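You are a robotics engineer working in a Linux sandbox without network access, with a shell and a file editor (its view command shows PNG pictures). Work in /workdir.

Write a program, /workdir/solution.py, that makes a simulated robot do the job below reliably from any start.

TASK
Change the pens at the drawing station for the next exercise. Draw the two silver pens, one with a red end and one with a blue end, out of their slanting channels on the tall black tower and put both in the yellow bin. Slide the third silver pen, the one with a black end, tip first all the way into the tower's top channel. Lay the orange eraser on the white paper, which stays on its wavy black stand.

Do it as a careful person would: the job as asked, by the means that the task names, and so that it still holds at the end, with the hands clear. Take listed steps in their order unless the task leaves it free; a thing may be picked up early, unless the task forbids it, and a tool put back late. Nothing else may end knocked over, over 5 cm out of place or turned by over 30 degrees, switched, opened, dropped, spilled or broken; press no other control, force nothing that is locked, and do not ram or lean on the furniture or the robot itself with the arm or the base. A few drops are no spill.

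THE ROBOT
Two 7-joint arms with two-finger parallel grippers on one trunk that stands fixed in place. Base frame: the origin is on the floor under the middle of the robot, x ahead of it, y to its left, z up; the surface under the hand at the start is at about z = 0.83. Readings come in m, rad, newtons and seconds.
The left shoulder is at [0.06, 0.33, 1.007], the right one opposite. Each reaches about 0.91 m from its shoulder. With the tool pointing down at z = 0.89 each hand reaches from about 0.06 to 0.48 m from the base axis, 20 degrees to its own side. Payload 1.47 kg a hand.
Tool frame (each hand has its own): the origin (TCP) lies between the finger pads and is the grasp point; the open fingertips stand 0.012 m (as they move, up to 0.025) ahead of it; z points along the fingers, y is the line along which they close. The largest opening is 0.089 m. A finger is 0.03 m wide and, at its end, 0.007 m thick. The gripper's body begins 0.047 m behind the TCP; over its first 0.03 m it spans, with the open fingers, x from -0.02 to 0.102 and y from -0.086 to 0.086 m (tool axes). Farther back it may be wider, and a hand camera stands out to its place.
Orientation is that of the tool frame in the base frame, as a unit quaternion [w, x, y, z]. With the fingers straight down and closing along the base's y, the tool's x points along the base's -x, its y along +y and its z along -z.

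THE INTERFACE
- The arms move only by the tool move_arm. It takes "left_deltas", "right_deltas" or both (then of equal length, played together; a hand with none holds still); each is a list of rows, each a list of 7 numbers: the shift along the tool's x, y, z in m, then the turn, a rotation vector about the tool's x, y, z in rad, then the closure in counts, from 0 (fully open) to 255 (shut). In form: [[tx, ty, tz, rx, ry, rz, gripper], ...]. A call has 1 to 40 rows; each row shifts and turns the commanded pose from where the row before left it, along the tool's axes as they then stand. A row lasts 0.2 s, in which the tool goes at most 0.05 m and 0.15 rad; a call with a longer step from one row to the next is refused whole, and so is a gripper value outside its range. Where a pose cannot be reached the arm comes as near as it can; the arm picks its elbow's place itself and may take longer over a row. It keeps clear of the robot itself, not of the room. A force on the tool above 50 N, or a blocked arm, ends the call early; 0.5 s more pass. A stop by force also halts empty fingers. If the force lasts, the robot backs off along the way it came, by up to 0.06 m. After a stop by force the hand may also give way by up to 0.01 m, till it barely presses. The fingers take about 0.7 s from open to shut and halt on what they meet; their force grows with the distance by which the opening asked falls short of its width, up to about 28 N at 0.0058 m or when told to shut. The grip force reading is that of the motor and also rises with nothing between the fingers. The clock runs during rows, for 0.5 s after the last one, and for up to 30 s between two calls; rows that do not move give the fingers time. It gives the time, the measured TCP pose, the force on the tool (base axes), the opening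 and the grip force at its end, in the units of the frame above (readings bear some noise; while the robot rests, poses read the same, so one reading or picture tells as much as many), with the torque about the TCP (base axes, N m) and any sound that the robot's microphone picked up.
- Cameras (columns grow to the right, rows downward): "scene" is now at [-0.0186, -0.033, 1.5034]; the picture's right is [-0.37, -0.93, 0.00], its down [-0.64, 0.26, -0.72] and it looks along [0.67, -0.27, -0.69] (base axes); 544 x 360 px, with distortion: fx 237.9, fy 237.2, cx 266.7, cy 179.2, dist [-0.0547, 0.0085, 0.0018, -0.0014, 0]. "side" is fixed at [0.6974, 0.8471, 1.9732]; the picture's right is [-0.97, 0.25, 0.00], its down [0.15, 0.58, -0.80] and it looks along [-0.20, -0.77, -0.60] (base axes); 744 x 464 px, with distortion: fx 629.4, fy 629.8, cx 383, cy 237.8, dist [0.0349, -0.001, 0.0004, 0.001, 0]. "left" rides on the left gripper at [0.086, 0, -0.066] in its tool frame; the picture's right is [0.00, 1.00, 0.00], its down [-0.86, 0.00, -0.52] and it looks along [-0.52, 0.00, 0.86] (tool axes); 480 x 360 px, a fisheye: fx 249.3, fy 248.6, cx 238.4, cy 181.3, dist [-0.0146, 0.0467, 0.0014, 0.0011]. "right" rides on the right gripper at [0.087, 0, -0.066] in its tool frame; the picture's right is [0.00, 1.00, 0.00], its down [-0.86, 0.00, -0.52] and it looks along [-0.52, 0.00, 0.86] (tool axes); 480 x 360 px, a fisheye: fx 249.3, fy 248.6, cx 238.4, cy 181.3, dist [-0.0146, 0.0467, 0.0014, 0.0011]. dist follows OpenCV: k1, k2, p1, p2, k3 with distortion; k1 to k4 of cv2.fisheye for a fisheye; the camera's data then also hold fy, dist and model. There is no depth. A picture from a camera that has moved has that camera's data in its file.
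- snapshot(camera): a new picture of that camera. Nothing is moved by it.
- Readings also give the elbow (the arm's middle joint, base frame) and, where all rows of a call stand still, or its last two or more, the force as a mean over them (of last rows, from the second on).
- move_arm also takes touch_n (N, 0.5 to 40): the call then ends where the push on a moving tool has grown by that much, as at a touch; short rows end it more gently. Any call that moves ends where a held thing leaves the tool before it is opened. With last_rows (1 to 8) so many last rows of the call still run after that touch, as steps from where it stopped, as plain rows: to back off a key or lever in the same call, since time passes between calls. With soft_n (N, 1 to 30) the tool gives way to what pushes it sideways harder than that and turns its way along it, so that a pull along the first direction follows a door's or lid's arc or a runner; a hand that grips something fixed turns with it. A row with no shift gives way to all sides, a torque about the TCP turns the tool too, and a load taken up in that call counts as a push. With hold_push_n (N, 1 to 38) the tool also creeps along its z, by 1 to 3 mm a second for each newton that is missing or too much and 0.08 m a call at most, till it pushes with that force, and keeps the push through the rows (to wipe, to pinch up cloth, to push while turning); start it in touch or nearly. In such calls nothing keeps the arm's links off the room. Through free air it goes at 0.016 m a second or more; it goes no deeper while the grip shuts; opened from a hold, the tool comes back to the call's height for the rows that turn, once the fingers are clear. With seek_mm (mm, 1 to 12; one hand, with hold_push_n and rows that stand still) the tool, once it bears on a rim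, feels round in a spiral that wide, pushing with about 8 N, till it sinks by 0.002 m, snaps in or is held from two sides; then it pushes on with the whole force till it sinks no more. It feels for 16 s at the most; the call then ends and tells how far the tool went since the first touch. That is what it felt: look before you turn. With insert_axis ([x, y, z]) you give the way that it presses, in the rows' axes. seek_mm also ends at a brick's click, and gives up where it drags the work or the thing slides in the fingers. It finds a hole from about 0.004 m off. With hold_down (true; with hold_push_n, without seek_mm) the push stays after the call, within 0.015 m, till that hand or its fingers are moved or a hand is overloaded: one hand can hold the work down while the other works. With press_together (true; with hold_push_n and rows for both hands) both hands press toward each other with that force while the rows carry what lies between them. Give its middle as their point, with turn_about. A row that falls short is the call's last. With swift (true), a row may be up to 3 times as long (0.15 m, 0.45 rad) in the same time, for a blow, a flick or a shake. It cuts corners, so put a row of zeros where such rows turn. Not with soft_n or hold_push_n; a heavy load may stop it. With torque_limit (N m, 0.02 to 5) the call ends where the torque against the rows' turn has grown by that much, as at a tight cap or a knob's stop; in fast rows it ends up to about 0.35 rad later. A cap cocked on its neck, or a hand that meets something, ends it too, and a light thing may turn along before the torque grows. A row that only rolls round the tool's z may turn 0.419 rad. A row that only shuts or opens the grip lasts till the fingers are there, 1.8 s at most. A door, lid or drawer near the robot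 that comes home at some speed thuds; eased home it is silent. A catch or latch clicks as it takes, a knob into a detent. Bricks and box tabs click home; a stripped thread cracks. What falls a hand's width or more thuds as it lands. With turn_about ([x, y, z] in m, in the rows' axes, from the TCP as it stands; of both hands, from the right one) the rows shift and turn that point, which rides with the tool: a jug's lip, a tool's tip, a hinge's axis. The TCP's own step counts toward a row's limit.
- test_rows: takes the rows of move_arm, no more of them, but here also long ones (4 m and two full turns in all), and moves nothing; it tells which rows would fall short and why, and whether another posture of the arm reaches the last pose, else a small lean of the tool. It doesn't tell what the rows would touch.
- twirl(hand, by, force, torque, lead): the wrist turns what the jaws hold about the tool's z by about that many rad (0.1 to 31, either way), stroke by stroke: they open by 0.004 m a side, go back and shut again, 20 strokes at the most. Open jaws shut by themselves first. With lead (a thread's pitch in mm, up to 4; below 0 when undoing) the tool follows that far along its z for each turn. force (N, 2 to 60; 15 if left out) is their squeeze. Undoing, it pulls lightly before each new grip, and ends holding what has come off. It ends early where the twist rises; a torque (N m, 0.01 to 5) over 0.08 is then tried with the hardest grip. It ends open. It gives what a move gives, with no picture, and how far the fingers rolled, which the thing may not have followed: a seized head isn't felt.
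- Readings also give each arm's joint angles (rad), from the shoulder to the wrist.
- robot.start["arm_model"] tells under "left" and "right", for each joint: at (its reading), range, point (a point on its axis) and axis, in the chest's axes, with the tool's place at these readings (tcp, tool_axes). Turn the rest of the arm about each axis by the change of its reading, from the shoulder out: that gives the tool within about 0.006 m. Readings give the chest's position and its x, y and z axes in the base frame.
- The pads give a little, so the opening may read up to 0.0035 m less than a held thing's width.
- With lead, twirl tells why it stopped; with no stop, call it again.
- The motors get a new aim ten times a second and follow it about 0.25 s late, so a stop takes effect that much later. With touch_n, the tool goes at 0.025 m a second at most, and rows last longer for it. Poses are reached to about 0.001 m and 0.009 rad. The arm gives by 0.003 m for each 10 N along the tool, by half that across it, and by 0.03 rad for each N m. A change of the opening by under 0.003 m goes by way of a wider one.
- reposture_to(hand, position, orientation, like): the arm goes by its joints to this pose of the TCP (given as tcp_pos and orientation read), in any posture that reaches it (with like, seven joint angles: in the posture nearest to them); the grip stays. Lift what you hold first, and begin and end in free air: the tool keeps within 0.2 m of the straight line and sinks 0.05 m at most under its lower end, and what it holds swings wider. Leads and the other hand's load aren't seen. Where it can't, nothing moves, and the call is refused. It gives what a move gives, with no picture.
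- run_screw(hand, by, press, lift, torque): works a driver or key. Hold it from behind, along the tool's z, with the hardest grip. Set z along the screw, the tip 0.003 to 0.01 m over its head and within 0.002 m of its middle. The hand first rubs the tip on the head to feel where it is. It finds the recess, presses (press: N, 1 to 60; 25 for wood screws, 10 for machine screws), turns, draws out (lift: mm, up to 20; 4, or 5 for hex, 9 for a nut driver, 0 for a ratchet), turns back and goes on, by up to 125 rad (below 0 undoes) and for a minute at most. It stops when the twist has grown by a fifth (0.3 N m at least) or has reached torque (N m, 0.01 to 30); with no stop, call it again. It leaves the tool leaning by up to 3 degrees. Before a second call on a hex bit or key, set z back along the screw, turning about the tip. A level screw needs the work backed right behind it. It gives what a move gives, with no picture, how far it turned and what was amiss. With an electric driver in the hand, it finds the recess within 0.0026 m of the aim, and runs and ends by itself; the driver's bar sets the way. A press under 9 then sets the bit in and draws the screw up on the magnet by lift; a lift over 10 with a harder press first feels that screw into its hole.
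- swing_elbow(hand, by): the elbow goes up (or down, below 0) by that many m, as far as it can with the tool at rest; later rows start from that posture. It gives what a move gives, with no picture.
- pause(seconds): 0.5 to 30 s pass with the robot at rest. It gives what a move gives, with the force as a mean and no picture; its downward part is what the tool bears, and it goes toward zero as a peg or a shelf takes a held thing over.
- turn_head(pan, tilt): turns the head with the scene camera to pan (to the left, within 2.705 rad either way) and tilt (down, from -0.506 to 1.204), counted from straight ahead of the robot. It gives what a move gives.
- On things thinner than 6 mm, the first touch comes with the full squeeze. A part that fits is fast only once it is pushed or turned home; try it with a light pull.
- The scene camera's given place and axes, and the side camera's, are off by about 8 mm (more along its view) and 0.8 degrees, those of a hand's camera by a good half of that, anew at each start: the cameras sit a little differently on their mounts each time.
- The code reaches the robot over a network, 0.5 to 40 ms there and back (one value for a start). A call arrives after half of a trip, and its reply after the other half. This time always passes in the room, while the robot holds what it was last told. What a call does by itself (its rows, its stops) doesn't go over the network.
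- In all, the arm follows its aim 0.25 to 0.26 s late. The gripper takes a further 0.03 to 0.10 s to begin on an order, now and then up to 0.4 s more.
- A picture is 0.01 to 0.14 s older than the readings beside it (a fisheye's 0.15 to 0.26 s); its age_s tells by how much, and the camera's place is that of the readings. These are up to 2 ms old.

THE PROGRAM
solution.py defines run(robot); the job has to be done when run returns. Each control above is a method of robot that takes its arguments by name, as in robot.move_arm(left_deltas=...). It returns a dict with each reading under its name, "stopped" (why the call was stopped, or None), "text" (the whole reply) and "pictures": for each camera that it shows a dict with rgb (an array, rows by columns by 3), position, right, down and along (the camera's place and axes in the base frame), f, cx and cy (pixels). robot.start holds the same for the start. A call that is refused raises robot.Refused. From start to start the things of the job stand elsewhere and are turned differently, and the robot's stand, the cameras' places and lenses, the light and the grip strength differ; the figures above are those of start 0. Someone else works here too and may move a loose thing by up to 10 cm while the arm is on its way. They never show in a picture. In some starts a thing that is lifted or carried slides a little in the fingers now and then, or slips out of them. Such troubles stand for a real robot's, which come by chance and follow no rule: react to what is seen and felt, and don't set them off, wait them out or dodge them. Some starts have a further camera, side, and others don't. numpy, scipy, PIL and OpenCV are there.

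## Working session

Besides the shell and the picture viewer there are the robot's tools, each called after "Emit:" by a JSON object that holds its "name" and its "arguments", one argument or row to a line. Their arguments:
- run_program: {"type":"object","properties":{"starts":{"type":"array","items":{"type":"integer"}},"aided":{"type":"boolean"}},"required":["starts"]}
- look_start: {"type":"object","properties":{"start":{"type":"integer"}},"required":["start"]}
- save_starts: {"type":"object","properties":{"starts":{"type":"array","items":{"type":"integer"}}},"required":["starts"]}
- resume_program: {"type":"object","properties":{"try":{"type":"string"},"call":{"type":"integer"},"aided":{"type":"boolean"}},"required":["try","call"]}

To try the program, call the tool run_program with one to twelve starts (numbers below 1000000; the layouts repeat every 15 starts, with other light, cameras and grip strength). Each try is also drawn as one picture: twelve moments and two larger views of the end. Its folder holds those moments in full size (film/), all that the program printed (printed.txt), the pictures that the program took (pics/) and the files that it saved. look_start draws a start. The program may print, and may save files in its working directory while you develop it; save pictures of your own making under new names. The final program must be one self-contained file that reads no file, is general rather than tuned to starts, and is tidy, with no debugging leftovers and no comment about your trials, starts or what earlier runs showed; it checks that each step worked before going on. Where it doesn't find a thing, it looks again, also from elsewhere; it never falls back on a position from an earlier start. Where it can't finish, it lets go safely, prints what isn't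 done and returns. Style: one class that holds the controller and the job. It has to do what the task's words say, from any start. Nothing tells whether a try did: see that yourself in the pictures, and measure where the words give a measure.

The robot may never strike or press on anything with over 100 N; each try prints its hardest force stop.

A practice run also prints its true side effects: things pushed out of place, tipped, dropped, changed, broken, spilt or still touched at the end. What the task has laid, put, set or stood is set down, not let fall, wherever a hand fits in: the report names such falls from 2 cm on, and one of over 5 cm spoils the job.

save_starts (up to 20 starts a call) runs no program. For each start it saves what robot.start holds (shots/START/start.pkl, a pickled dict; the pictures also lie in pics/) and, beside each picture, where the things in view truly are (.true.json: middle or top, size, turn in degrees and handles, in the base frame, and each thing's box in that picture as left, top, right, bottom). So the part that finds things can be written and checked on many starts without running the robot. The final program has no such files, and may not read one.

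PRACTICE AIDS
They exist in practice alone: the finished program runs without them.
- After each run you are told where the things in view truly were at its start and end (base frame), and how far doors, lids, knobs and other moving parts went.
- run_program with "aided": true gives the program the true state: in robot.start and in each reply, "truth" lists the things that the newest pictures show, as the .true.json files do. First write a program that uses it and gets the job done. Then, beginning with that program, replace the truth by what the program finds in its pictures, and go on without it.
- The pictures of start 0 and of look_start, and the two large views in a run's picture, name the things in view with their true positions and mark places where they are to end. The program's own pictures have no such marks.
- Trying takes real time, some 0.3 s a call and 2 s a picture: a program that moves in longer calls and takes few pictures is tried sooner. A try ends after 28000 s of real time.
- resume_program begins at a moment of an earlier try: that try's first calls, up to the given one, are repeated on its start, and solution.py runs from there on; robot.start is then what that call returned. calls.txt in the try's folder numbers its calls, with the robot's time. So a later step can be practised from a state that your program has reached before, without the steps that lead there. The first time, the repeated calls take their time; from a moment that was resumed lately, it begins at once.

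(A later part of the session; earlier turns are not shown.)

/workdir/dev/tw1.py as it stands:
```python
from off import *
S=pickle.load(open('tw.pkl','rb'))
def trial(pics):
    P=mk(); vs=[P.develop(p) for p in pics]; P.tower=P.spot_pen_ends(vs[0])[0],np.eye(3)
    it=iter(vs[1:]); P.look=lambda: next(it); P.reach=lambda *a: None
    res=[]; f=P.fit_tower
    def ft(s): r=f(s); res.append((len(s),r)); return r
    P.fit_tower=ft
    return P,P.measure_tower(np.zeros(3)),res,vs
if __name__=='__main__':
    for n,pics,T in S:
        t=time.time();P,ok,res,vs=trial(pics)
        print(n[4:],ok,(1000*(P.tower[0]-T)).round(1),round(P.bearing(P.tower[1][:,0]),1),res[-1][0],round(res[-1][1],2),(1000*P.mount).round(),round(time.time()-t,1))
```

```bash
cd /workdir/dev; sed -n 1,330p part2.py
```

```text
    # ------------------------------------------------------------------ the hand camera

    def look(self):
        """A picture taken at rest."""
        self.command("pause", seconds=0.5)
        return self.develop(self.robot.snapshot(camera="right")["pictures"]["right"])

    @staticmethod
    def develop(picture):
        """A picture's layers, without its colour cast; the camera blurs colour more than it blurs brightness."""
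        rgb = picture["rgb"].astype(np.float32)
        grey = rgb.mean(axis=2)
        plain = (grey > 40) & (grey < 235) & (np.ptp(rgb, axis=2) < 0.55 * grey)
        if plain.any():
            cast = np.median(rgb[plain] / grey[plain, None], axis=0)
            detail = grey - cv2.GaussianBlur(grey, (0, 0), 1.2)
            rgb = np.maximum(rgb + (cast - 1) * detail[..., None], 0) / cast
        red, green, blue = np.moveaxis(rgb, 2, 0)
        total = red + green + blue + 60
        axes = Rotation.from_matrix(np.c_[picture["right"], picture["down"], picture["along"]])
        return {"position": np.array(picture["position"]), "axes": axes.as_matrix(),
                "lens": np.array([[picture["f"], 0, picture["cx"]], [0, picture["fy"], picture["cy"]],
                                  [0, 0, 1]]),
                "dist": np.array(picture["dist"], float), "grey": grey, "white": rgb.min(axis=2),
                "r": red, "g": green, "b": blue,
                "red": (red - green - np.abs(green - blue)) / total,
                "blue": (blue - np.maximum(red, green)) / total,
                "yellow": (green - blue - np.maximum(red - green, 0) / 2) / total,
                "orange": np.minimum(1.5 * (red - green) - 0.5 * (green - blue), 3 * (green - blue)) / total}

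    def eye(self, view):
        """The camera's pose, corrected for how it sits on its mount."""
        return (view["position"] + view["axes"] @ self.mount[:3],
                view["axes"] @ Rotation.from_rotvec(self.mount[3:]).as_matrix())

    def project(self, view, points):
        position, axes = self.eye(view)
        local = (np.asarray(points) - position) @ axes
        radius = np.linalg.norm(local[..., :2], axis=-1) + 1e-12
        angle = np.arctan2(radius, local[..., 2])
        bent = angle * np.polyval([*view["dist"][::-1], 1], np.minimum(angle, 1.4) ** 2)
        return local[..., :2] * (bent / radius)[..., None] * np.diag(view["lens"])[:2] + view["lens"][:2, 2]

    def ray(self, view, pixel):
        flat = cv2.fisheye.undistortPoints(np.array([[pixel[:2]]], float), view["lens"], view["dist"])
        position, axes = self.eye(view)
        return position, axes @ [*flat[0, 0], 1]

    def at_height(self, view, pixel, height):
        position, direction = self.ray(view, pixel)
        return position + direction * (height - position[2]) / direction[2]

    def sample(self, view, layer, points):
        """A layer of the picture where these points show in it; NaN where they don't."""
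        pixels = self.project(view, points)
        return ndimage.map_coordinates(view[layer], [pixels[..., 1], pixels[..., 0]], order=1, cval=np.nan)

    @staticmethod
    def grid(centre, half_size, step, axes=np.eye(3)):
        """Points on a square in the x-y plane of some axes; the first index runs along y, the second along x."""
        x, y = np.meshgrid(*2 * [np.arange(-half_size, half_size + step / 2, step)])
        return np.stack([x, y, 0 * x], axis=-1) @ axes.T + centre

    @staticmethod
    def coloured_spots(view, colour):
        """Rows of (column, row, area) of the small red or blue patches in a picture."""
        tint = cv2.GaussianBlur(view[colour], (0, 0), 0.7)
        labels, _ = ndimage.label(tint > (0.07 if colour == "red" else 0.04))
        spots = []
        for number, box in enumerate(ndimage.find_objects(labels), 1):
            values = tint[box] * (labels[box] == number)
            weights = np.clip(values / values.max() - 0.35, 0, 0.3) / 0.3
            if 4 <= weights.sum() <= 600:
                row, column = ndimage.center_of_mass(weights)
                spots.append((box[1].start + column, box[0].start + row, weights.sum()))
        return np.reshape(spots, (-1, 3))

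    @staticmethod
    def bright_studs(view):
        """Rows of (column, row, area) of the small bright discs on a dark ground."""
        grey = cv2.resize(view["grey"], None, fx=2, fy=2, interpolation=cv2.INTER_CUBIC)
        ground = ndimage.grey_opening(cv2.GaussianBlur(grey, (0, 0), 1), size=45)
        mask = ndimage.binary_fill_holes((grey > ground + 45) & (ground < 120))
        _, _, stats, middles = cv2.connectedComponentsWithStats(mask.astype(np.uint8))
        width, height, area = stats[:, 2:].T
        discs = ((area > 25) & (area < 1500) & (area > 0.55 * width * height)
                 & (np.maximum(width, height) < 2.2 * np.minimum(width, height)))
        return np.c_[(middles[discs] - 0.5) / 2, area[discs] / 4]

    # ------------------------------------------------------------------ finding the tower

    def spot_pen_ends(self, view):
        """The red and blue end dots, one over the other: (place of the upper, {channel: (colour, pixel)})."""
        best, best_area = None, 0
        spots = {colour: self.coloured_spots(view, colour) for colour in ("red", "blue")}
        height = self.table + TOWER_ORIGIN_HEIGHT
        for upper, lower in itertools.permutations(spots):
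            for high, low in itertools.product(spots[upper], spots[lower]):
                place = self.at_height(view, high, height)
                under = self.at_height(view, low, height + CHANNELS["middle"][0][2])
                sight = place - self.eye(view)[0]
                size = np.sqrt(max(high[2], low[2])) * np.linalg.norm(sight) / view["lens"][0, 0]
                area = high[2] * low[2]
                if (sight @ view["axes"][:, 2] > 0 and np.linalg.norm(sight) < 0.6 and 0.004 < size < 0.016
                        and np.linalg.norm((place - under)[:2]) < 0.025 and area > best_area):
                    best, best_area = (place, {"top": (upper, high[:2]), "middle": (lower, low[:2])}), area
        return best

    def fit_tower(self, sightings):
        """Fit the tower's pose and the camera's mount to sightings (view, tower point, pixel).

        A pen has some play across its channel, so each end dot gets an offset of its own.
        Returns the largest error in pixels.
        """
        def errors(values):
            self.mount = values[:6].copy()
            self.tower = values[6:9].copy(), self.turn("z", np.degrees(values[9]))
            misses = []
            for view, point, pixel in sightings:
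                play = sum(offset for offset, (seat, _) in zip(values[10:], CHANNELS.values()) if point is seat)
                misses.append(self.project(view, self.by_tower(*point + [0, play, 0])) - pixel)
            return np.r_[np.ravel(misses) / 0.35, values[:6] / 0.005, values[9] / 0.3, values[10:] / 0.002]

        guess = np.r_[self.mount, self.tower[0], np.radians(self.bearing(self.tower[1][:, 0])), 0, 0]
        fit = least_squares(errors, guess, x_scale=0.001)
        return 0.35 * np.abs(errors(fit.x)[:2 * len(sightings)]).max()

    def spot_screws(self, view, gate, yaws):
        """Sightings of the screws on the tower's side, for the best of some further turns of the tower."""
        studs = self.bright_studs(view)[:, :2]
        best, best_miss = [], np.inf
        for yaw in yaws if len(studs) else ():
            pixels = self.project(view, self.tower[0] + TOWER_SCREWS @ (self.turn("z", yaw) @ self.tower[1]).T)
            misses = np.linalg.norm(pixels[:, None] - studs, axis=2)
            total = np.minimum(misses.min(axis=1), gate).sum()
            if total < best_miss:
                best_miss = total
                best = [(view, screw, studs[miss.argmin()])
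                        for screw, miss in zip(TOWER_SCREWS, misses) if miss.min() < gate]
        return best

    def spot_first_screw(self, view):
        """The sighting of the screw by the channels' mouths, told by its size where it is seen face on."""
        screw, studs = self.by_tower(*TOWER_SCREWS[0]), self.bright_studs(view)
        sizes = np.sqrt(studs[:, 2]) * np.linalg.norm(screw - self.eye(view)[0]) / view["lens"][0, 0]
        misses = np.linalg.norm(studs[:, :2] - self.project(view, screw), axis=1)
        misses[np.abs(sizes / TOWER_SCREW_SIZE - 1) > 0.2] = np.inf
        return [(view, TOWER_SCREWS[0], studs[k, :2]) for k in np.argsort(misses)[:1] if misses[k] < 100]

    def measure_tower(self, shift):
        """Look at the tower from in front, at a slant and from the side; tells whether the views agree."""
        sightings = []
        for offset, yaw, lean in (((-0.11, 0.025, -0.02), -15, 55), ((-0.06, 0.095, -0.04), -45, 63)):
            self.reach(self.by_tower(*offset + shift), self.tower[1] @ self.downward(yaw, lean))
            view = self.look()
            ends = self.spot_pen_ends(view)
            if ends is None:
                return False
            self.tower = ends[0], self.tower[1]
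            self.pens_in_tower = {f"{colour} pen": channel for channel, (colour, _) in ends[1].items()}
            sightings += [(view, CHANNELS[channel][0], pixel) for channel, (_, pixel) in ends[1].items()]
        self.fit_tower(sightings)
        screws = self.spot_screws(view, 12, range(-25, 26))
        sightings += screws
        if len(screws) < 2 or self.fit_tower(sightings) > 1:
            return False
        self.reach(self.by_tower(*(-0.03, 0.08, -0.01) + shift), self.channel_pose("top")[1])
        view = self.look()
        first = self.spot_first_screw(view)
        return (bool(first) and self.fit_tower(sightings + first) < 1
                and self.fit_tower(sightings + self.spot_screws(view, 6, [0])) < 1)

    def find_tower(self):
        self.reach(np.array([0.33, -0.30, max(1.28, self.pose()[0][2])]), self.downward(0))
        looks = [(0.36, -0.30, -25), (0.34, -0.42, -10), (0.36, -0.18, -10), (0.30, -0.45, -45), (0.30, -0.15, 20)]
        shifts = [(0, 0, 0), (-0.015, 0.01, 0.012), (-0.02, 0.015, -0.012)]
        for (x, y, yaw), shift in zip(2 * looks, itertools.cycle(shifts)):
            self.mount, self.tower = np.zeros(6), None
            self.reach(np.array([x, y, self.table + 0.47]), self.downward(yaw, 57))
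            ends = self.spot_pen_ends(self.look())
            if ends is not None:
                self.tower = ends[0], np.eye(3)
                if self.measure_tower(np.array(shift)):
                    self.table = self.tower[0][2] - TOWER_ORIGIN_HEIGHT
                    return
        self.tower = None
        raise RuntimeError("the tower with its two pens was not found")

    # ------------------------------------------------------------------ finding the other things

    def spot_bin(self, view):
        """The bin's pose, from fitting its outline to the yellow in a picture."""
        eye, step = self.eye(view)[0], 0.003
        grid = self.grid(np.r_[eye[:2], self.table], 0.6, step)
        tint, pixels = self.sample(view, "yellow", grid), self.project(view, grid)
        if self.cargo:
            tint[np.abs(pixels[..., 0] - view["lens"][0, 2]) < 36] = np.nan
        labels, count = ndimage.label(ndimage.binary_opening(tint > 0.09, iterations=2))
        sizes = np.bincount(labels.ravel())[1:]
        if count == 0 or sizes.max() * step ** 2 < (0.005 if self.cargo else 0.012):
            return None
        patches = np.isin(labels, 1 + np.flatnonzero(sizes > 0.1 * sizes.max()))
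        yellow = ndimage.binary_fill_holes((tint > 0.09) & ndimage.binary_dilation(patches, iterations=3))
        maybe_hidden = (self.sample(view, "grey", grid) < 55) | (pixels[..., 1] > 320)
        against = np.nan_to_num(np.clip((0.07 - tint) / 0.03, 0, 1)) * np.where(maybe_hidden, 0.2, 1)
        votes = np.where(yellow, 1, -against).astype(np.float32)
        x, y, high, low = BIN_SIZE
        floor = np.array([(x, y, 0), (-x, y, 0), (-x, -y, 0), (x, -y, 0)])
        faces = np.array([floor] + [[a, b, b + UP * height, a + UP * height] for a, b, height
                                    in zip(floor, np.roll(floor, -1, axis=0), (high, high, high, low))])

        def agreement(values):
            corners = faces @ self.turn("z", values[2]).T + [*values[:2], self.table]
            shadow = eye[:2] + (corners - eye)[..., :2] * (self.table - eye[2]) / (corners - eye)[..., 2:]
            outline = np.zeros(votes.shape, np.uint8)
            for face in (shadow - grid[0, 0, :2]) / step:
                cv2.fillConvexPoly(outline, np.round(16 * face).astype(np.int32), 1, shift=4)
            return cv2.mean(votes, outline)[0] * cv2.countNonZero(outline) / yellow.sum()

        def climb(values, strides):
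            score = agreement(values)
            for stride in strides:
                moves = np.vstack([np.eye(3), -np.eye(3)]) * [stride, stride, 400 * stride]
                while True:
                    scores = [agreement(values + move) for move in moves]
                    if max(scores) <= score:
                        break
                    score, values = max(scores), values + moves[np.argmax(scores)]
            return score, values

        middle = eye[:2] + (grid[yellow].mean(axis=0) - eye)[:2] * (1 - high / 2 / (eye[2] - self.table))
        rough = sorted((climb(np.r_[middle, yaw], (0.02, 0.008)) for yaw in range(0, 360, 30)), key=lambda fit: -fit[0])
        fits = [climb(values + [0, 0, flip], (0.004, 0.002, 0.001)) for _, values in rough[:2] for flip in (0, 180)]
        score, values = max(fits, key=lambda fit: fit[0])
        return (np.r_[values[:2], self.table], self.downward(values[2])) if score > 0.75 else None

    def head_dots(self, view, name, centre, radius, axes=np.eye(3)):
        """(place, contrast) of what looks like the dot on a pen's head, in a plane round a centre.

        A dot is darker than a ring round it on all sides, and is tinted against all of that ring.
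        """
        grid = self.grid(centre, radius, 0.001, axes)
        middle = np.log(cv2.GaussianBlur(np.dstack([self.sample(view, layer, grid) for layer in "rgb"]),
                                         (0, 0), 1) + 15)
        ring = np.array([np.roll(middle, (round(6.5 * np.cos(angle)), round(6.5 * np.sin(angle))), (0, 1))
                         for angle in np.arange(8) * np.pi / 4])
        red, green, blue = np.moveaxis(np.nan_to_num(middle - ring), 3, 0)
        darkness = -green.mean(axis=0)
        contrast = darkness - 3 * green.std(axis=0)
        tints = {"red pen": red - green - 0.055 - 0.06 * darkness, "blue pen": blue - red - 0.025 - 0.04 * darkness}
        fits = green.max(axis=0) < -0.17
        if name in tints:
            tint = tints[name].mean(axis=0) - tints[name].std(axis=0)
            fits &= tint > 0
            contrast = np.minimum(contrast + 2.5 * tint, 2 * darkness)
        elif name == "black pen":
            untinted = np.maximum(*(tint.mean(axis=0) for tint in tints.values())) < 0
            fits = (green.max(axis=0) < -0.22) & untinted & (middle[..., 1] + darkness > np.log(80))
        peaks = np.argwhere(fits & (contrast == ndimage.maximum_filter(contrast, 9)) & (contrast > 0.1))
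        dots = []
        for row, column in sorted(peaks, key=lambda peak: -contrast[tuple(peak)])[:20]:
            window = np.s_[max(row - 4, 0):row + 5, max(column - 4, 0):column + 5]
            weights = np.maximum(darkness[window] - darkness[row, column] / 2, 0)
            dots.append((np.tensordot(weights, grid[window]) / weights.sum(), contrast[row, column]))
        return dots

    def shaft_scores(self, view, dot, axes, yaws):
        """For each direction from a head's dot: (how well a shaft shows there, how sharp its edges are).

        A shaft is a bright ridge between dark flanks on plain ground, and it stops at the pen's ends.
        """
        along = np.r_[np.linspace(-0.05, -0.028, 8), np.linspace(0.018, 0.112, 24), np.linspace(0.168, 0.19, 8)]
        x, y = np.meshgrid(along, np.linspace(-0.027, 0.027, 37), indexing="ij")
        strip = np.stack([x, y, np.full_like(x, 0.008)], axis=-1)
        grey = self.sample(view, "grey", np.array([dot + strip @ (axes @ self.turn("z", yaw)).T for yaw in yaws]))
        profiles = np.median(np.log(grey + 15).reshape(len(yaws), 5, 8, -1), axis=2)
        middle = profiles[..., 9:28]
        flanks = np.maximum(np.minimum.accumulate(middle, axis=2),
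                            np.minimum.accumulate(middle[..., ::-1], axis=2)[..., ::-1])
        ridges = np.nan_to_num((middle - flanks)[..., 5:14].max(axis=2))
        ridge = (ridges[:, 1:4].min(axis=1) + np.median(ridges[:, 1:4], axis=1)) / 2 - ridges[:, ::4].max(axis=1)
        slopes = np.nan_to_num(np.diff(profiles[:, 1:4], axis=2), nan=0.1)
        sides = np.abs([slopes[..., :7], slopes[..., -7:]]).mean(axis=(2, 3))
        clutter = 0.02 + sides.min(axis=0) + 0.3 * sides.max(axis=0)
        return np.sqrt(np.maximum(ridge, 0)) / clutter, (slopes[..., 9:27].mean(axis=1) ** 2).sum(axis=1)

    def spot_pen(self, view, name, plane, radius):
        """The pose of a pen that lies in the x-y plane of a pose, with its head within a radius."""
        centre, axes = plane
        best, best_score = None, 4
        yaws = np.arange(0, 360, 2.5)
        for dot, contrast in self.head_dots(view, name, centre + PEN_DOT[2] * axes[:, 2], radius, axes):
            scores = self.shaft_scores(view, dot, axes, yaws)[0] * np.sqrt(min(contrast, 0.7))
            if scores.max() > best_score:
                best, best_score = (dot, yaws[scores.argmax()]), scores.max()
        if best is None:
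            return None
        dot, yaws = best[0], best[1] + np.arange(-5, 5.1, 0.25)
        axes = axes @ self.turn("z", yaws[self.shaft_scores(view, dot, axes, yaws)[1].argmax()])
        return dot - axes @ PEN_DOT, axes

    def triangulate(self, name, sightings):
        """A thing's pose in space, from pairs (the camera's place, the pose that the thing seems to have)."""
        mark = -ERASER_SIZE[2] / 2 * UP if name == "eraser" else PEN_DOT
        eyes = np.array([eye for eye, _ in sightings])
        rays = np.array([centre + axes @ mark for _, (centre, axes) in sightings]) - eyes
        rays /= np.linalg.norm(rays, axis=1, keepdims=True)
        across = np.eye(3) - rays[:, :, None] * rays[:, None]
        point = np.linalg.solve(across.sum(axis=0), np.einsum("nij,nj->i", across, eyes))
        seeming = np.array([axes[:, 0] for _, (_, axes) in sightings])
        along = seeming[0]
        if name != "eraser":
            normals = np.cross(rays, seeming)
            along = np.linalg.svd(normals)[2][-1]
            along *= np.sign(along @ seeming[0])
            if (seeming @ seeming[0]).min() < 0.85 or np.abs(normals @ along).max() > 0.06:
                return None
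        slope = np.degrees(np.arcsin(along[2]))
        lift = point[2] + mark[2] - self.size_of(name)[2] / 2 - self.table
        rests = lift > -0.012 and -0.025 < lift + min(0, 0.15 * along[2]) < 0.05
        miss = np.linalg.norm(np.einsum("nij,nj->ni", across, point - eyes), axis=1).max()
        if miss > 0.004 or not (rests or self.is_on_stand(point)):
            return None
        if abs(slope) < 6 and lift < 0.012:
            slope, point = 0, point - lift * UP
        axes = self.downward(self.bearing(along), slope)
        return point - axes @ mark, axes

    def spot_eraser(self, view, centre, radius):
        """The pose of the eraser, if it lies at the height of a centre and within a radius of it."""
```

```bash
cd /workdir/dev; sed -n 330,390p part2.py; cat st0.py
```

```text
        """The pose of the eraser, if it lies at the height of a centre and within a radius of it."""
        step = 0.001
        grid = self.grid(centre + UP * ERASER_SIZE[2] / 2, radius, step)
        orange = cv2.GaussianBlur(np.nan_to_num(self.sample(view, "orange", grid)), (0, 0), 1.5)
        best, best_miss = None, 1
        for level in (0.04, 0.07, 0.11):
            mask = cv2.morphologyEx((orange > level).astype(np.uint8), cv2.MORPH_CLOSE, np.ones((5, 5)))
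            for contour in cv2.findContours(mask, cv2.RETR_EXTERNAL, cv2.CHAIN_APPROX_NONE)[0]:
                middle, sides, angle = cv2.minAreaRect(contour)
                length, width = step * max(sides), step * min(sides)
                fill = cv2.contourArea(contour) / max(sides[0] * sides[1], 1)
                miss = max(abs(length - ERASER_SLEEVE) / 0.012, abs(width - ERASER_SIZE[1]) / 0.012, (1 - fill) / 0.3)
                if miss < best_miss and np.percentile(cv2.getRectSubPix(orange, (13, 13), middle), 75) > 0.11:
                    best, best_miss = (middle, angle + 90 * (sides[1] > sides[0])), miss
        if best is None:
            return None
        return grid[0, 0] + np.r_[step * np.array(best[0]), -ERASER_SIZE[2] / 2], self.downward(best[1])

    def spot_paper(self, view):
        """The pose of the paper: a white patch of its size at the stand's height."""
        step = 0.003
        grid = self.grid(np.r_[self.eye(view)[0][:2], self.table + PAPER_HEIGHT], 0.6, step)
        white = ndimage.grey_closing(np.nan_to_num(self.sample(view, "white", grid)), size=3)
        best, best_miss = None, 1
        for level in range(100, 250, 8):
            mask = cv2.morphologyEx((white > level).astype(np.uint8), cv2.MORPH_OPEN, np.ones((9, 9)))
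            for contour in cv2.findContours(mask, cv2.RETR_EXTERNAL, cv2.CHAIN_APPROX_SIMPLE)[0]:
                middle, sides, angle = cv2.minAreaRect(contour)
                fill = cv2.contourArea(contour) / max(sides[0] * sides[1], 1)
                miss = max(*np.abs(step * np.sort(sides) - PAPER_SIZE) / 0.05, (1 - fill) / 0.2)
                if miss < best_miss:
                    best, best_miss = (middle, angle + 90 * (sides[0] > sides[1])), miss
        return best and (grid[0, 0] + step * np.r_[best[0], 0], self.downward(best[1]))

    def spot_pen_in_hand(self):
        """Measure a pen held by its shaft, from its rings and its dot; tells which pen it is, if it sits well."""
        view, (position, axes) = self.look(), self.pose()
        eye = (self.eye(view)[0] - position) @ axes
        name, depth, step = self.cargo["name"], self.cargo["pose"][0][2], 0.0002
        x, y = np.meshgrid(np.arange(0.05, 0.115, step), np.linspace(-0.004, 0.004, 9), indexing="ij")
        top = np.stack([x, y, np.full_like(x, depth - PEN_SHAFT / 2)], axis=-1)
        grey = np.log(self.sample(view, "grey", position + top @ axes.T) + 15)
        lines = np.minimum(np.roll(grey, 9, axis=0), np.roll(grey, -9, axis=0)) - grey
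        gap = round(PEN_RING_GAP / 2 / step)
        pairs = np.nan_to_num(np.minimum(np.roll(lines, gap, axis=0), np.roll(lines, -gap, axis=0))).mean(axis=1)
        if pairs.max() < 0.15:
            return None
        end = top[pairs.argmax(), 4, 0] - PEN_RINGS
        expected = np.array([end + PEN_HEAD / 2, 0, depth - PEN_HEAD / 2])
        dots = [(contrast, pen, (dot - position) @ axes) for pen in PENS
                for dot, contrast in self.head_dots(view, pen, position + axes @ expected, 0.025, axes)
                if abs((dot - position) @ axes[:, 1]) < 0.005 and contrast > 0.3]
        if dots:
            _, name, dot = max(dots, key=lambda dot: dot[0])
            depth = eye[2] + (dot - eye)[2] * (expected - eye)[0] / (dot - eye)[0] + PEN_HEAD / 2
        self.cargo["pose"] = np.array([end + PEN_LENGTH / 2, 0, depth]), self.cargo["pose"][1]
        return name

from tw1 import *
import glob,collections,multiprocessing as mp,warnings
warnings.filterwarnings('ignore')
PERT={'none':((0,0,0),1,0,0),'cold':((.79,1.07,1.14),1,0,0),'warm':((1.17,1.02,.81),1,0,0),'dark':((0,0,0),.65,0,0),'bright':((0,0,0),1.35,0,0),'blur':((0,0,0),1,.8,0),'grain':((0,0,0),1,0,4)}
def pert(pic,k):
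    cast,ex,bl,no=PERT[k]; rgb=pic['rgb'].astype(np.float32)
    if cast[0]:
        g=rgb.mean(2); pl=(g>40)&(g<235)&(np.ptp(rgb,axis=2)<.5*g); c=np.median(rgb[pl]/g[pl,None],axis=0)
        rgb=rgb+(np.array(cast)/c-1)*cv2.GaussianBlur(rgb,(0,0),1.2)
    rgb=rgb*ex
    if bl: rgb=cv2.GaussianBlur(rgb,(0,0),bl)
    if no: r=np.random.default_rng(0); rgb=rgb+no*r.normal(size=rgb.shape[:2])[...,None]+2*no*cv2.GaussianBlur(r.normal(size=rgb.shape),(0,0),1.2)
    return dict(pic,rgb=np.clip(rgb,0,255).round().astype(np.uint8))
def tower(a):
    n,pics,T=a; out=[]
    for k in PERT:
        try: P,ok,res,vs=trial([pert(p,k) for p in pics])
        except TypeError: ok=False
        out.append(('tower',k,'miss' if not ok else 'ok' if abs(P.tower[0]-T).max()<0.003 else 'WRONG',n))
    return out
def other(a):
    f,kind=a; d=pickle.load(open(f,'rb')); t={x['name'].split()[0]:x for x in d['truth']}; out=[]; ref=None
    for k in PERT:
        P=mk(); P.mount=d['mount'];P.tower=d['tower'];P.table=d['table'];P.cargo=d['cargo'] and dict(d['cargo']);P.places=dict(d['places']);P.state=d['read']
        v=P.develop(pert(d['pic'],k))
        if kind=='hand':
            P.look=lambda: v; nm=P.spot_pen_in_hand(); r=nm and (P.cargo['pose'][0]+(nm!='black pen'),)
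        elif kind=='inbin':
            nm='red pen' if 'blue pen' in d['pens_in_tower'] else 'blue pen'; P.find=lambda n: v; P.look_at=lambda *a,**k: v
            r=(np.zeros(3),) if P.is_seen_in_bin(nm) else None
        elif kind in('bin','paper'): r=P.spot_bin(v) if kind=='bin' else P.spot_paper(v)
        else:
            c=np.array(t[kind.split()[0]]['centre'])
            r=P.spot_eraser(v,c,0.3) if kind=='eraser' else P.spot_pen(v,kind,(c,P.downward(0)),0.3)
        if k=='none': ref=r
        if ref is None: return [(kind,k,'miss',f[14:])]
        out.append((kind,k,'miss' if r is None else 'ok' if np.linalg.norm(r[0]-ref[0])<{'hand':.003,'paper':.02,'bin':.008}.get(kind,.004) else 'WRONG',f[14:]))
    return out
if __name__=='__main__':
    J=[]
    for lg in sorted(glob.glob('/workdir/runs/02[78]*/log.txt')):
        if '027_start105' in lg: continue
        c=collections.Counter()
        for l in open(lg):
            w=l.split(); kind=None
            if w[1]=='LOOK': f=os.path.dirname(lg)+f'/{w[2]}.pkl'; who=w[3]; kind='hand' if who=='spot_pen_in_hand' else None
            elif w[1]=='SPOT' and 'array' in l and w[2] in('bin','paper','black','eraser'): kind=w[2]+' pen'*(w[2]=='black')
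            elif w[1:4]==['RET','is_seen_in_bin','True']: kind='inbin'
            if kind:
                c[kind]+=1
                if c[kind] in {'bin':(1,3),'paper':(1,),'hand':(1,2),'inbin':(1,2)}.get(kind,(1,2)): J.append((f,kind))
    want=sys.argv[1:]
    with mp.Pool(2) as p:
        R=sum(p.map(other,[j for j in J if not want or j[1].split()[0] in want],1),[])
        if not want or 'tower' in want: R+=sum(p.map(tower,S[-24:],1),[])
    pickle.dump(R,open('st0.pkl','wb'))
    for kind in sorted({r[0] for r in R}):
        print(kind.ljust(10),'  '.join(f"{k} {sum(r[:3]==(kind,k,'ok') for r in R)}/{sum(r[:3]==(kind,k,'miss') for r in R)}/{sum(r[:3]==(kind,k,'WRONG') for r in R)}" for k in PERT))
```

```bash
cd /workdir/dev; sed -n 1,300p part3.py
```

```text
    def spot(self, view, name, plane=None, radius=None):
        """Note where a thing is, if it shows in this picture within the station; tells whether it does."""
        if name == "bin":
            place = self.spot_bin(view)
        elif name == "paper":
            place = self.spot_paper(view)
        elif name == "eraser":
            place = self.spot_eraser(view, plane[0], radius)
        else:
            place = self.spot_pen(view, name, plane, radius)
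        if place is None:
            return False
        offset = ((place[0] - self.tower[0]) @ self.tower[1])[:2]
        # Glare can make the pens in the bin seem black, so the rest of the table is searched first.
        doubtful = name == "black pen" and not self.vain_searches and self.is_inside_bin(place)
        if doubtful or (offset != np.clip(offset, *STATION)).any():
            return False
        self.places[name] = place
        return True

    def level_plane(self, name, point, height=0.0):
        """The plane in which a thing lies at a height over the table, round a point."""
        return np.r_[point[:2], self.table + height + self.size_of(name)[2] / 2], self.downward(0)

    def confirm(self, view, name):
        """Look at a loose thing from either side as well, for it may lie on something or lean on it."""
        place, (position, hand) = self.places.pop(name), self.pose()
        sightings = [(self.eye(view)[0], place)]
        for side in (0.07, -0.07):
            pose = position + side * place[1][:, 1], hand
            if self.margin([pose]) > 0.005:
                self.travel(*pose)
                view = self.look()
                if self.spot(view, name, (place[0], self.downward(0)), 0.13):
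                    sightings.append((self.eye(view)[0], self.places.pop(name)))
        for count in (3, 2):
            for chosen in itertools.combinations(sightings, count):
                place = self.triangulate(name, chosen)
                if place:
                    self.places[name] = place
                    return True
        return False

    def spot_loose(self, view, name, point):
        """Whether a loose thing shows on the table round a point or on the stand, also from either side."""
        if self.spot(view, name, self.level_plane(name, point), 0.35):
            return self.confirm(view, name)
        if "paper" in self.places:
            if self.spot(view, name, self.level_plane(name, self.places["paper"][0], PAPER_HEIGHT), 0.2):
                if self.is_on_stand(self.places[name][0]):
                    return self.confirm(view, name)
                del self.places[name]
        return False

    def spot_neighbours(self, view, name):
        centre = self.places[name][0]
        for other in LOOSE:
            if other != name and other not in self.pens_in_tower:
                self.spot(view, other, self.level_plane(other, centre), 0.16)
                if other in self.places and np.linalg.norm((self.places[other][0] - centre)[:2]) < 0.008:
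                    del self.places[other]

    def spot_again(self, view, name):
        """Note where a thing shows in a close look; a pen that has stayed put needs no test of its colour."""
        centre, axes = self.places[name]
        place = name in PENS and self.spot_pen(view, None, (centre + PEN_DOT[0] * axes[:, 0], axes), 0.018)
        if place:
            self.places[name] = place
        return bool(place) or self.spot(view, name, (centre, axes), 0.18)

    def look_at(self, target, slant=0, distance=0.4):
        """A picture of a target along a line that slants outward, or as near to that as there is room for."""
        yaw = self.bearing(target - SHOULDER) / 2
        poses = []
        for more, farther, lead in itertools.product(range(0, 40, 8), (0, 0.06), (19, 12, 5)):
            eye = target - (distance + farther) * self.downward(yaw, slant + more)[:, 2]
            axes = self.downward(yaw, slant + more + lead)
            poses.append((eye - axes @ CAMERA, axes))
        self.travel(*max(poses, key=lambda pose: min(self.margin([pose]), 0.02) - 0.3 * self.cramp(*pose)))
        return self.look()

    def find(self, name):
        """Look for a thing where it was last seen, then all over the table; returns the picture."""
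        if name in self.places:
            self.leads[name] = self.places[name][0]
        lead = self.leads.get(name, self.by_tower(*FIRST_LOOKS.get(name, OPEN_TABLE), 0))
        points = [(self.by_tower(x, y, 0), slant) for x, y, slant in SEARCH_POINTS]
        points.sort(key=lambda point: np.linalg.norm((point[0] - lead)[:2]))
        height, first_slant = (PAPER_HEIGHT, 19) if name == "paper" else (0, 0)
        for point, slant in [(lead, first_slant)] + points:
            view = self.look_at(np.r_[point[:2], self.table + height],
                                slant + (0, 12, -9)[self.vain_searches % 3], (0.4, 0.34)[self.vain_searches % 2])
            if self.spot(view, name) if name in FIRST_LOOKS else self.spot_loose(view, name, point):
                return view
        if name in LOOSE:
            self.places.pop(name, None)
        self.vain_searches += 1
        raise RuntimeError(f"the {name} was not found")

    def has_moved(self, name, before, tolerance):
        (old, old_axes), (new, new_axes) = before, self.places[name]
        turned = abs(self.nearest_angle(self.bearing(new_axes[:, 0]) - self.bearing(old_axes[:, 0]), 0))
        if name not in PENS:
            turned = min(turned, 180 - turned)
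        return np.linalg.norm(new - old) > tolerance or turned > 600 * tolerance

    # ------------------------------------------------------------------ picking up and setting down

    @staticmethod
    def fingertip_drop(axes, opening, normal=UP):
        """How far the lowest corner of a finger is below the TCP."""
        return np.abs(normal @ axes) @ [0.015, opening / 2 + 0.007, FINGERTIP]

    def grasps(self, name, opening, wanted_lean):
        """Options (cost, hand pose, the thing's pose in the tool's axes) to grip a thing that lies."""
        centre, axes = self.places[name]
        if name == "eraser":
            holds = [(abs(x) * 150, x, flip) for x in (0, 0.012, -0.012) for flip in (0, 180)]
        else:
            holds = [(0, PEN_SHAFT_GRIP - PEN_LENGTH / 2, 0)]
            holds += [(4 + abs(x) * 20, x, flip) for x in (0, 0.02, -0.02, 0.04, -0.04) for flip in (0, 180)]
        options = []
        for (cost, x, flip), lean, roll in itertools.product(holds, (0, 10, 20, 32, -10, -20, -32), (0, 10, -10)):
            hand = axes @ self.turn("z", flip) @ self.turn("x", roll) @ self.turn("y", lean)
            underside = centre + axes @ (x, 0, self.size_of(name)[2] / 2 - 0.0015)
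            position = centre + x * axes[:, 0]
            for ground, normal in ((underside, -axes[:, 2]), ((self.table + 0.0015) * UP, UP)):
                lack = self.fingertip_drop(hand, opening, normal) - (position - ground) @ normal
                position = position + hand[:, 2] * max(lack, 0) / (hand[:, 2] @ normal)
            cost += abs(lean - wanted_lean) / 8 + abs(roll) / 5 + self.winding(position, hand) / 180
            cost += 4 * (name != "eraser" and lean != 0)
            if hand[2, 2] < -0.6:
                held = (centre - position) @ hand, self.turn("y", -lean) @ self.turn("z", flip)
                options.append((cost, (position, hand), held))
        return options

    def pressing_pose(self, point, yaw, roll):
        """The pose in which the lowest edge of the shut fingers is at a point."""
        hand = self.downward(yaw, 0, roll)
        return point - hand @ (0, -0.007 * np.sign(hand[2, 1].round(3)), FINGERTIP), hand

    def presses(self, name):
        """Options (cost, hand pose, point, yaw, roll) to press the shut fingers on a thing."""
        centre, axes = self.places[name]
        top = -self.size_of(name)[2] / 2
        if name == "eraser":
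            contacts = [(abs(x) * 150, (x, 0, top)) for x in (0, 0.012, -0.012)]
        else:
            contacts = [(abs(y) * 150, PEN_DOT + (0, y, 0)) for y in (0, 0.005, -0.005)]
            contacts += [(2, (x, 0, top)) for x in (0, 0.04, -0.04)]
        rolls = (0, 12, -12, 20, -20, 28, -28, 38, -38, 48, -48, 60, -60)
        options = []
        for (cost, contact), turn, roll in itertools.product(contacts, range(0, 360, 30), rolls):
            point, yaw = centre + axes @ contact, self.bearing(axes[:, 0]) + turn
            pose = self.pressing_pose(point, yaw, roll)
            options.append((cost + abs(roll) / 15 + 40 * point[2] + self.winding(*pose) / 180, pose, point, yaw, roll))
        return options

    def plan_drag(self, name, opening):
        """The hand's poses at both ends of a stroke that draws a thing to where it can be gripped."""
        centre, axes = self.places[name]
        grasps = [option[1] for option in sorted(self.grasps(name, opening, 0), key=lambda option: option[0])[:36]]
        presses = self.rank(self.presses(name), 0.001, True, [name], -0.002)[:24]

        def merit(shift):
            """Loose things may be pushed along, so the room to them counts for less."""
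            shifted = [(position + shift, hand) for position, hand in grasps]
            fixed, every = (max((self.margin([pose], opening, but) for pose in shifted), default=0)
                            for but in (LOOSE, [name]))
            astray = np.linalg.norm((centre + shift - self.by_tower(*OPEN_TABLE, 0))[:2])
            return 2 * min(fixed, 0.004) + min(every, 0.008) - 0.1 * astray

        for shift in sorted(self.shifts((0.015, 0.035, 0.07)), key=merit, reverse=True):
            for (_, start, point, yaw, roll), share in itertools.product(presses, (1, 0.3)):
                position, hand = end = self.pressing_pose(point + shift, yaw, share * roll)
                lying = self.level_plane(name, centre + shift)[0], self.downward(self.bearing(axes[:, 0]))
                load = {"name": name, "pose": ((lying[0] - position) @ hand, hand.T @ lying[1])}
                way = self.path(start, end, 0, 0.012) + self.path(end, self.approach(*end, True)[1], 0, 0.03)
                if self.margin([end], 0.001, LOOSE, load) > -0.002 and self.margin(way, 0.001, LOOSE) > -0.002:
                    return start, end
        raise RuntimeError(f"there is no room to draw the {name} clear")

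    def drag_clear(self, name, opening):
        """Press the shut fingers on a thing that cannot be gripped and draw it toward free room."""
        self.rise()
        (position, hand), (goal, last_hand) = self.plan_drag(name, opening)
        overhead, near, _ = self.approach(position + 0.008 * UP, hand, True)
        self.grip(0)
        self.travel(*overhead)
        self.move(*near, step=0.02)
        if self.move(position + 0.008 * UP, hand, touch_n=5):
            self.move(position - 0.012 * UP, hand, touch_n=3)
            self.move(goal + self.pose()[0] - position, last_hand, step=0.006,
                      hold_push_n=4, insert_axis=(-hand[2]).tolist())
        self.move(self.pose()[0] + 0.01 * UP, step=0.01)
        self.back_away(0.1)
        self.find("bin")
        self.spot_neighbours(self.find(name), name)

    def line_up(self, name, opening, wanted_lean):
        """Bring the open hand near a thing till a close look finds it as expected; returns the grasp."""
        for _ in range(6):
            planned = self.places[name]
            options = self.rank(self.grasps(name, opening, wanted_lean), opening, True, [name], 0)
            if not options:
                self.drag_clear(name, opening)
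                continue
            overhead, near, _ = self.approach(*options[0][1], True)
            self.grip(opening)
            self.travel(*overhead)
            self.move(*near, step=0.02)
            view = self.look()
            self.spot_neighbours(view, name)
            if not self.spot_again(view, name):
                self.find(name)
            elif not self.has_moved(name, planned, 0.02):
                options = self.rank(self.grasps(name, opening, wanted_lean), opening, True, [name], -0.002)
                if options and np.linalg.norm(options[0][1][1] - near[1]) < 0.4:
                    return options[0][1:]
            elif name in PENS or self.is_on_stand(planned[0]):
                self.find(name)
        raise RuntimeError(f"the hand cannot be lined up with the {name}")

    def pick_up(self, name, toward, wanted_lean=0):
        """Grip a thing that lies and bring it up to the carrying height, on its way toward a point."""
        opening, least, most = (0.044, 0.008, 0.026) if name == "eraser" else (0.028, 0.012, 0.018)
        if name not in self.places:
            self.find(name)
        (position, axes), held = self.line_up(name, opening, wanted_lean)
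        place = self.places[name]
        self.move(position - 0.06 * axes[:, 2], axes, step=0.015)
        self.move(position, axes, touch_n=6)
        if self.touched():
            self.back_away(0.0015)
        if np.linalg.norm(self.pose()[0] - position) < 0.008:
            self.grip(0)
        if self.holds() and least < self.state["right_gripper_width"] < most:
            square = name in PENS and abs(place[1][2, 0]) < 0.01 and held[1][0, 0] > 0.999 and held[0][0] > 0.03
            self.cargo = {"name": name, "pose": held, "fit for the channel": square}
            if not square or self.spot_pen_in_hand():
                del self.places[name]
                self.back_away(0.03)
                self.check_cargo()
                self.rise(toward)
                self.check_cargo()
                return
            self.cargo = None
        self.grip(opening)
        self.back_away(0.05)
        self.find(name)
        if not self.has_moved(name, place, 0.008):
            self.drag_clear(name, opening)
        raise RuntimeError(f"the fingers did not get the {name} as planned")

    def resting_pose(self, spot, axes):
        """The hand's pose with its load over a spot in these axes and its fingertips at the spot's height."""
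        centre, held = self.cargo["pose"]
        hand = axes @ held.T
        return np.r_[(spot - hand @ centre)[:2], spot[2] + self.fingertip_drop(hand, 0.02)], hand

    def set_down(self, pose, touch, doubt):
        """Lower the load till it touches and let go, unless it touches too early; tells whether it let go."""
        overhead, near, (position, axes) = self.approach(*pose, False)
        self.move(*overhead, step=0.02)
        self.move(*near, step=0.02)
        self.check_cargo()
        self.move(position - doubt * UP, axes, touch_n=touch)
        released = self.holds() and self.pose()[0][2] < position[2] + max(doubt, 0.025)
        if released:
            if self.touched():
                self.move(self.pose()[0] + 0.003 * UP)
            self.grip(self.state["right_gripper_width"] + 0.012)
            self.leads[self.cargo["name"]] = self.load_centre()
            self.cargo = None
        self.move(self.pose()[0] + 0.03 * UP, step=0.01)
        self.move(np.r_[self.pose()[0][:2], overhead[0][2]], step=0.025)
        self.check_cargo()
        return released

    def lay_aside(self):
        """Set the load down on a free part of the table, turned so that it is easy to pick up again."""
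        options = []
        for x, y, yaw in itertools.product((0, -0.04, -0.08), (0, 0.06, 0.12, 0.2), range(-90, 181, 30)):
            spot = np.r_[self.by_tower(MID_TABLE[0] + x, MID_TABLE[1] + y, 0)[:2], self.table]
            axes = self.downward(yaw)
            room = self.margin([(spot + axes @ (PEN_SHAFT_GRIP - PEN_LENGTH / 2, 0, -0.05), axes)], 0.05)
            cost = 10 * np.hypot(x, y) + abs(yaw - 45) / 30 + 400 * max(0, 0.02 - room)
            options.append((cost, self.resting_pose(spot, axes)))
        pose = self.best_option(options, 0.07)[1]
        self.travel(*self.approach(*pose, False)[0])
        if not self.set_down(pose, 4, 0.004):
            raise RuntimeError("the table is not free there")

    def let_go(self):
        """Put down whatever is still held: on a free part of the table, or else on what is below."""
        try:
            self.check_cargo()
            if self.cargo:
                self.lay_aside()
        except (RuntimeError, self.robot.Refused) as trouble:
```

```bash
cd /workdir/dev; sed -n 300,560p part3.py
```

```text
        except (RuntimeError, self.robot.Refused) as trouble:
            print("Setback:", trouble)
            self.cargo = None
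            if self.holds():
                self.move(np.r_[self.pose()[0][:2], self.table], touch_n=4)
                self.grip(self.state["right_gripper_width"] + 0.012)
                self.rise()

    # ------------------------------------------------------------------ the channels

    def draw_out(self, name):
        """Grip a pen's head from the side and draw it out along its channel."""
        seat, axes = self.channel_pose(self.pens_in_tower[name])
        grasp = seat + axes @ (-0.001, 0.001, -0.007)
        self.grip(0.034)
        self.travel(grasp + axes @ (-0.004, 0, -0.06), axes)
        self.move(grasp + axes @ (-0.004, 0, 0), axes, touch_n=6)
        self.move(grasp, axes, touch_n=4)
        if np.linalg.norm(self.pose()[0] - grasp) < 0.005:
            self.grip(0)
        if self.holds() and 0.016 < self.state["right_gripper_width"] < 0.025:
            self.cargo = {"name": name, "pose": (np.array([0.001 + PEN_LENGTH / 2, 0, 0.007]), np.eye(3))}
            if self.move(grasp - 0.015 * axes[:, 0], axes, touch_n=15):
                self.move(grasp - 0.185 * axes[:, 0], axes, step=0.015)
            if self.holds() and (grasp - self.pose()[0]) @ axes[:, 0] > 0.16:
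                del self.pens_in_tower[name]
                return
        self.leave_channel()
        self.push_home(name)
        raise RuntimeError(f"the {name} did not come out with the fingers")

    def leave_channel(self):
        self.cargo = None
        self.grip(0.04)
        self.back_away(0.06)

    def slide_in(self, name):
        """Guide the held pen into the top channel as far as the fingers can go, and let go of it."""
        seat, axes = self.channel_pose("top")
        self.travel(seat + axes @ (-0.165, 0.003, -0.017), axes)
        held = self.spot_pen_in_hand()
        self.check_cargo()
        if held is None:
            raise RuntimeError(f"the {name} does not sit well in the fingers")
        if held != name:
            self.cargo["name"] = held
            self.put_in_bin(0)
            raise RuntimeError(f"the {held} was taken for the {name}")
        centre = self.cargo["pose"][0]
        at_mouth = CHANNEL_MOUTH - centre[0] - PEN_LENGTH / 2
        for side in (0, 0.006, -0.006):
            line = seat + axes @ (0, 0.003, side - centre[2])
            outside = line + (at_mouth - 0.02) * axes[:, 0]
            self.move(outside, axes, step=0.015)
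            self.settle(outside, axes)
            self.check_cargo()
            for _ in range(5):
                self.move(line, axes, touch_n=6)
                depth = (self.pose()[0] - seat) @ axes[:, 0]
                if depth > -0.008 or not self.holds():
                    self.pens_in_tower[name] = "top"
                    self.leave_channel()
                    return
                if depth < at_mouth + 0.01:
                    break
                self.command("pause", seconds=0.5)
                line += axes @ np.clip(0.0005 * (self.state["right_wrist_force"] @ axes) * (0, 1, 1), -0.003, 0.003)
                self.move(line + (depth - 0.002) * axes[:, 0], axes)
            self.move(line + (at_mouth - 0.02) * axes[:, 0], axes, step=0.01)
        raise RuntimeError(f"the {name} does not go into the channel")

    def push_home(self, name):
        """Push a pen in with the side of the fingers; tells whether it was felt to stop at its seat."""
        seat, axes = self.channel_pose(self.pens_in_tower[name])
        self.grip(0.008)
        behind = seat + axes @ (-0.125, -0.015, -0.007)
        self.travel(behind - 0.05 * axes[:, 2], axes)
        self.move(behind, axes, touch_n=6)
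        for force in (5, 12):
            self.move(seat + axes @ (-0.005, 0, -0.007), axes, touch_n=force)
            short = (seat - self.pose()[0]) @ axes[:, 0] - 0.015
            if not self.touched() or short < 0.003:
                break
        if not self.touched():
            del self.pens_in_tower[name]
            self.leads[name] = seat - 0.1 * axes[:, 0]
        home = self.touched() and short < 0.003
        self.move(self.pose()[0] - 0.012 * axes[:, 0], axes, step=0.01)
        self.back_away(0.07)
        return home

    def is_seen_home(self, name):
        """Whether a dot on the side of a pen's head, however that is rolled, shows at the top channel's seat."""
        seat, axes = self.channel_pose("top")
        dot = seat + axes @ (PEN_HEAD / 2, 0, -PEN_HEAD / 2)
        for offset in ((-0.045, 0, -0.07), (-0.03, 0.02, -0.08), (-0.06, -0.02, -0.06)):
            self.travel(seat + axes @ offset, axes)
            dots = self.head_dots(self.look(), name, dot, 0.02, axes)
            if any((np.abs((place - dot) @ axes)[:2] < (0.005, PEN_HEAD / 2)).all() for place, _ in dots):
                return True
        return False

    # ------------------------------------------------------------------ the bin and the paper

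    def bin_options(self, side):
        """Options (cost, pose) to lay the held pen along the bin, if possible clear of the pens in it."""
        centre, axes = self.places["bin"]
        options = []
        for flip, lean, aside, ahead in itertools.product((0, 180), (0, -8), (1, 0, -1), (0.013, -0.013)):
            lengthwise = axes @ self.turn("z", flip)
            spot = centre + BIN_FLOOR * UP + 0.017 * aside * axes[:, 1] + ahead * lengthwise[:, 0]
            roll = -14 * aside * (lengthwise[:, 1] @ axes[:, 1])
            pose = self.resting_pose(spot, lengthwise @ self.turn("x", roll) @ self.turn("y", lean))
            cost = 3 * abs(aside - side) + abs(lean) / 16 + (ahead < 0) + self.winding(*pose) / 45
            options.append((cost + 300 * max(0, -self.margin([pose], 0.028)), pose))
        return options

    def put_in_bin(self, side):
        for _ in range(4):
            planned = self.places["bin"]
            pose = self.best_option(self.bin_options(side), 0.028, LOOSE)[1]
            self.travel(*self.approach(*pose, False)[0])
            if not self.spot(self.look(), "bin") or self.has_moved("bin", planned, 0.015):
                self.find("bin")
                continue
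            self.places["bin"] = planned
            if self.set_down(pose, 5, 0.003):
                return
            side = 0
        raise RuntimeError("the pen does not go down into the bin")

    def is_inside_bin(self, pen):
        if "bin" not in self.places:
            return False
        (centre, axes), (middle, bin_axes) = pen, self.places["bin"]
        ends = (centre + np.outer((-0.08, 0.08), axes[:, 0]) - middle) @ bin_axes
        return (np.abs(ends) < np.array(BIN_SIZE[:3]) + 0.002).all()

    def is_seen_in_bin(self, name):
        """Whether the dot on a pen's head shows on the floor of the bin, and no end of it outside."""
        view = self.find("bin")
        centre, axes = self.places["bin"]
        for shift in (0.05, -0.05, None):
            if self.spot(view, name, self.level_plane(name, centre), 0.15):
                return self.is_inside_bin(self.places[name])
            for dot, contrast in self.head_dots(view, name, centre + (BIN_FLOOR + PEN_HEAD) * UP, 0.15):
                if contrast > 0.25 and (np.abs((dot - centre) @ axes)[:2] < BIN_SIZE[:2]).all():
                    return True
            if shift:
                view = self.look_at(centre + shift * axes[:, 0], distance=0.33)
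        return False

    def paper_options(self, leans):
        """Options (cost, pose, lean) for the hand over the near half of the paper."""
        centre = self.places["paper"][0]
        heading = self.bearing(centre - SHOULDER)
        spot = centre - 0.035 * self.turn("z", heading)[:, 0]
        return [(abs(lean) / 8 + abs(yaw) / 180, (spot + FINGERTIP * UP, self.downward(heading + yaw, lean)), lean)
                for lean in leans for yaw in range(-150, 181, 30)]

    def is_seen_on_paper(self):
        view = self.find("paper")
        for slant in (6, 29, None):
            centre, axes = self.places["paper"]
            place = self.spot_eraser(view, centre + UP * ERASER_SIZE[2] / 2, 0.2)
            if place and (np.abs((place[0] - centre) @ axes)[:2] < np.array(PAPER_SIZE) / 2 - 0.03).all():
                return True
            if slant:
                view = self.look_at(centre, slant, 0.3)
        return False

    # ------------------------------------------------------------------ the job

    def clear_pen(self, name):
        """Bring the red or the blue pen into the bin, from its channel or from where it has fallen."""
        if name in self.pens_in_tower:
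            self.find("bin")
            self.draw_out(name)
        elif self.is_seen_in_bin(name):
            return
        else:
            self.find(name)
            if self.is_inside_bin(self.places[name]):
                return
            self.pick_up(name, self.by_tower(*MID_TABLE, 0))
        self.put_in_bin(1 if name == "red pen" else -1)
        if not self.is_seen_in_bin(name):
            raise RuntimeError(f"the {name} does not show in the bin")

    def load_pen(self, name):
        """Bring the black pen all the way into the top channel."""
        if name not in self.pens_in_tower:
            if "top" in self.pens_in_tower.values():
                raise RuntimeError("the top channel is not free")
            for _ in range(3):
                self.pick_up(name, self.by_tower(*MID_TABLE, 0))
                if self.cargo["fit for the channel"]:
                    break
                self.lay_aside()
            else:
                raise RuntimeError(f"the {name} cannot be gripped behind its middle")
            self.slide_in(name)
        if not (self.push_home(name) and self.is_seen_home(name)):
            raise RuntimeError(f"the {name} is not all the way in the channel")

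    def lay_eraser(self, name):
        """Lay the eraser on the paper, gripped at the lean with which the arm gets there."""
        if name in self.places or name not in self.leads:
            self.find("paper")
        elif self.is_seen_on_paper():
            return
        lean = self.best_option(self.paper_options((0, 10, 20)), 0.03, ["paper"])[2]
        self.pick_up(name, self.places["paper"][0], lean)
        options = [(cost, self.resting_pose(position - FINGERTIP * UP, axes))
                   for cost, (position, axes), _ in self.paper_options((0, 8, -8, 16, -16))]
        pose = self.best_option(options, 0.03, ["paper"])[1]
        self.travel(*self.approach(*pose, False)[0])
        if not self.set_down(pose, 2, 0.035):
            raise RuntimeError("the eraser touched something above the paper")
        if not self.is_seen_on_paper():
            raise RuntimeError("the eraser does not show on the paper")

    def survey(self):
        """Find what the hand has to keep clear of."""
        view = self.find("paper")
        for loose in ("black pen", "eraser"):
            self.spot(view, loose, self.level_plane(loose, self.by_tower(*OPEN_TABLE, 0)), 0.3)
        self.find("bin")

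    def attempt(self, times, step, *names):
        """Try a step till it works; gives up sooner on a thing that is nowhere to be found."""
        self.vain_searches = 0
        for _ in range(times):
            try:
                step(*names)
                return True
            except (RuntimeError, self.robot.Refused) as trouble:
                print("Setback:", trouble)
                self.let_go()
            if self.vain_searches >= SEARCHES:
                break
        return False

    def run(self):
        steps = [(self.clear_pen, "red pen", "the red pen is not in the bin"),
                 (self.clear_pen, "blue pen", "the blue pen is not in the bin"),
                 (self.load_pen, "black pen", "the black pen is not all the way in the top channel"),
                 (self.lay_eraser, "eraser", "the eraser is not on the paper")]
        ready = self.attempt(3, self.find_tower)
        if ready:
            self.attempt(3, self.survey)
        undone = [failure for step, name, failure in steps
                  if not (ready and self.attempt(ATTEMPTS, step, name))]
        self.attempt(1, self.rise)
        print("Not done: " + "; ".join(undone) if undone else "The job is done.")


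def run(robot):
    PenChanger(robot).run()
```

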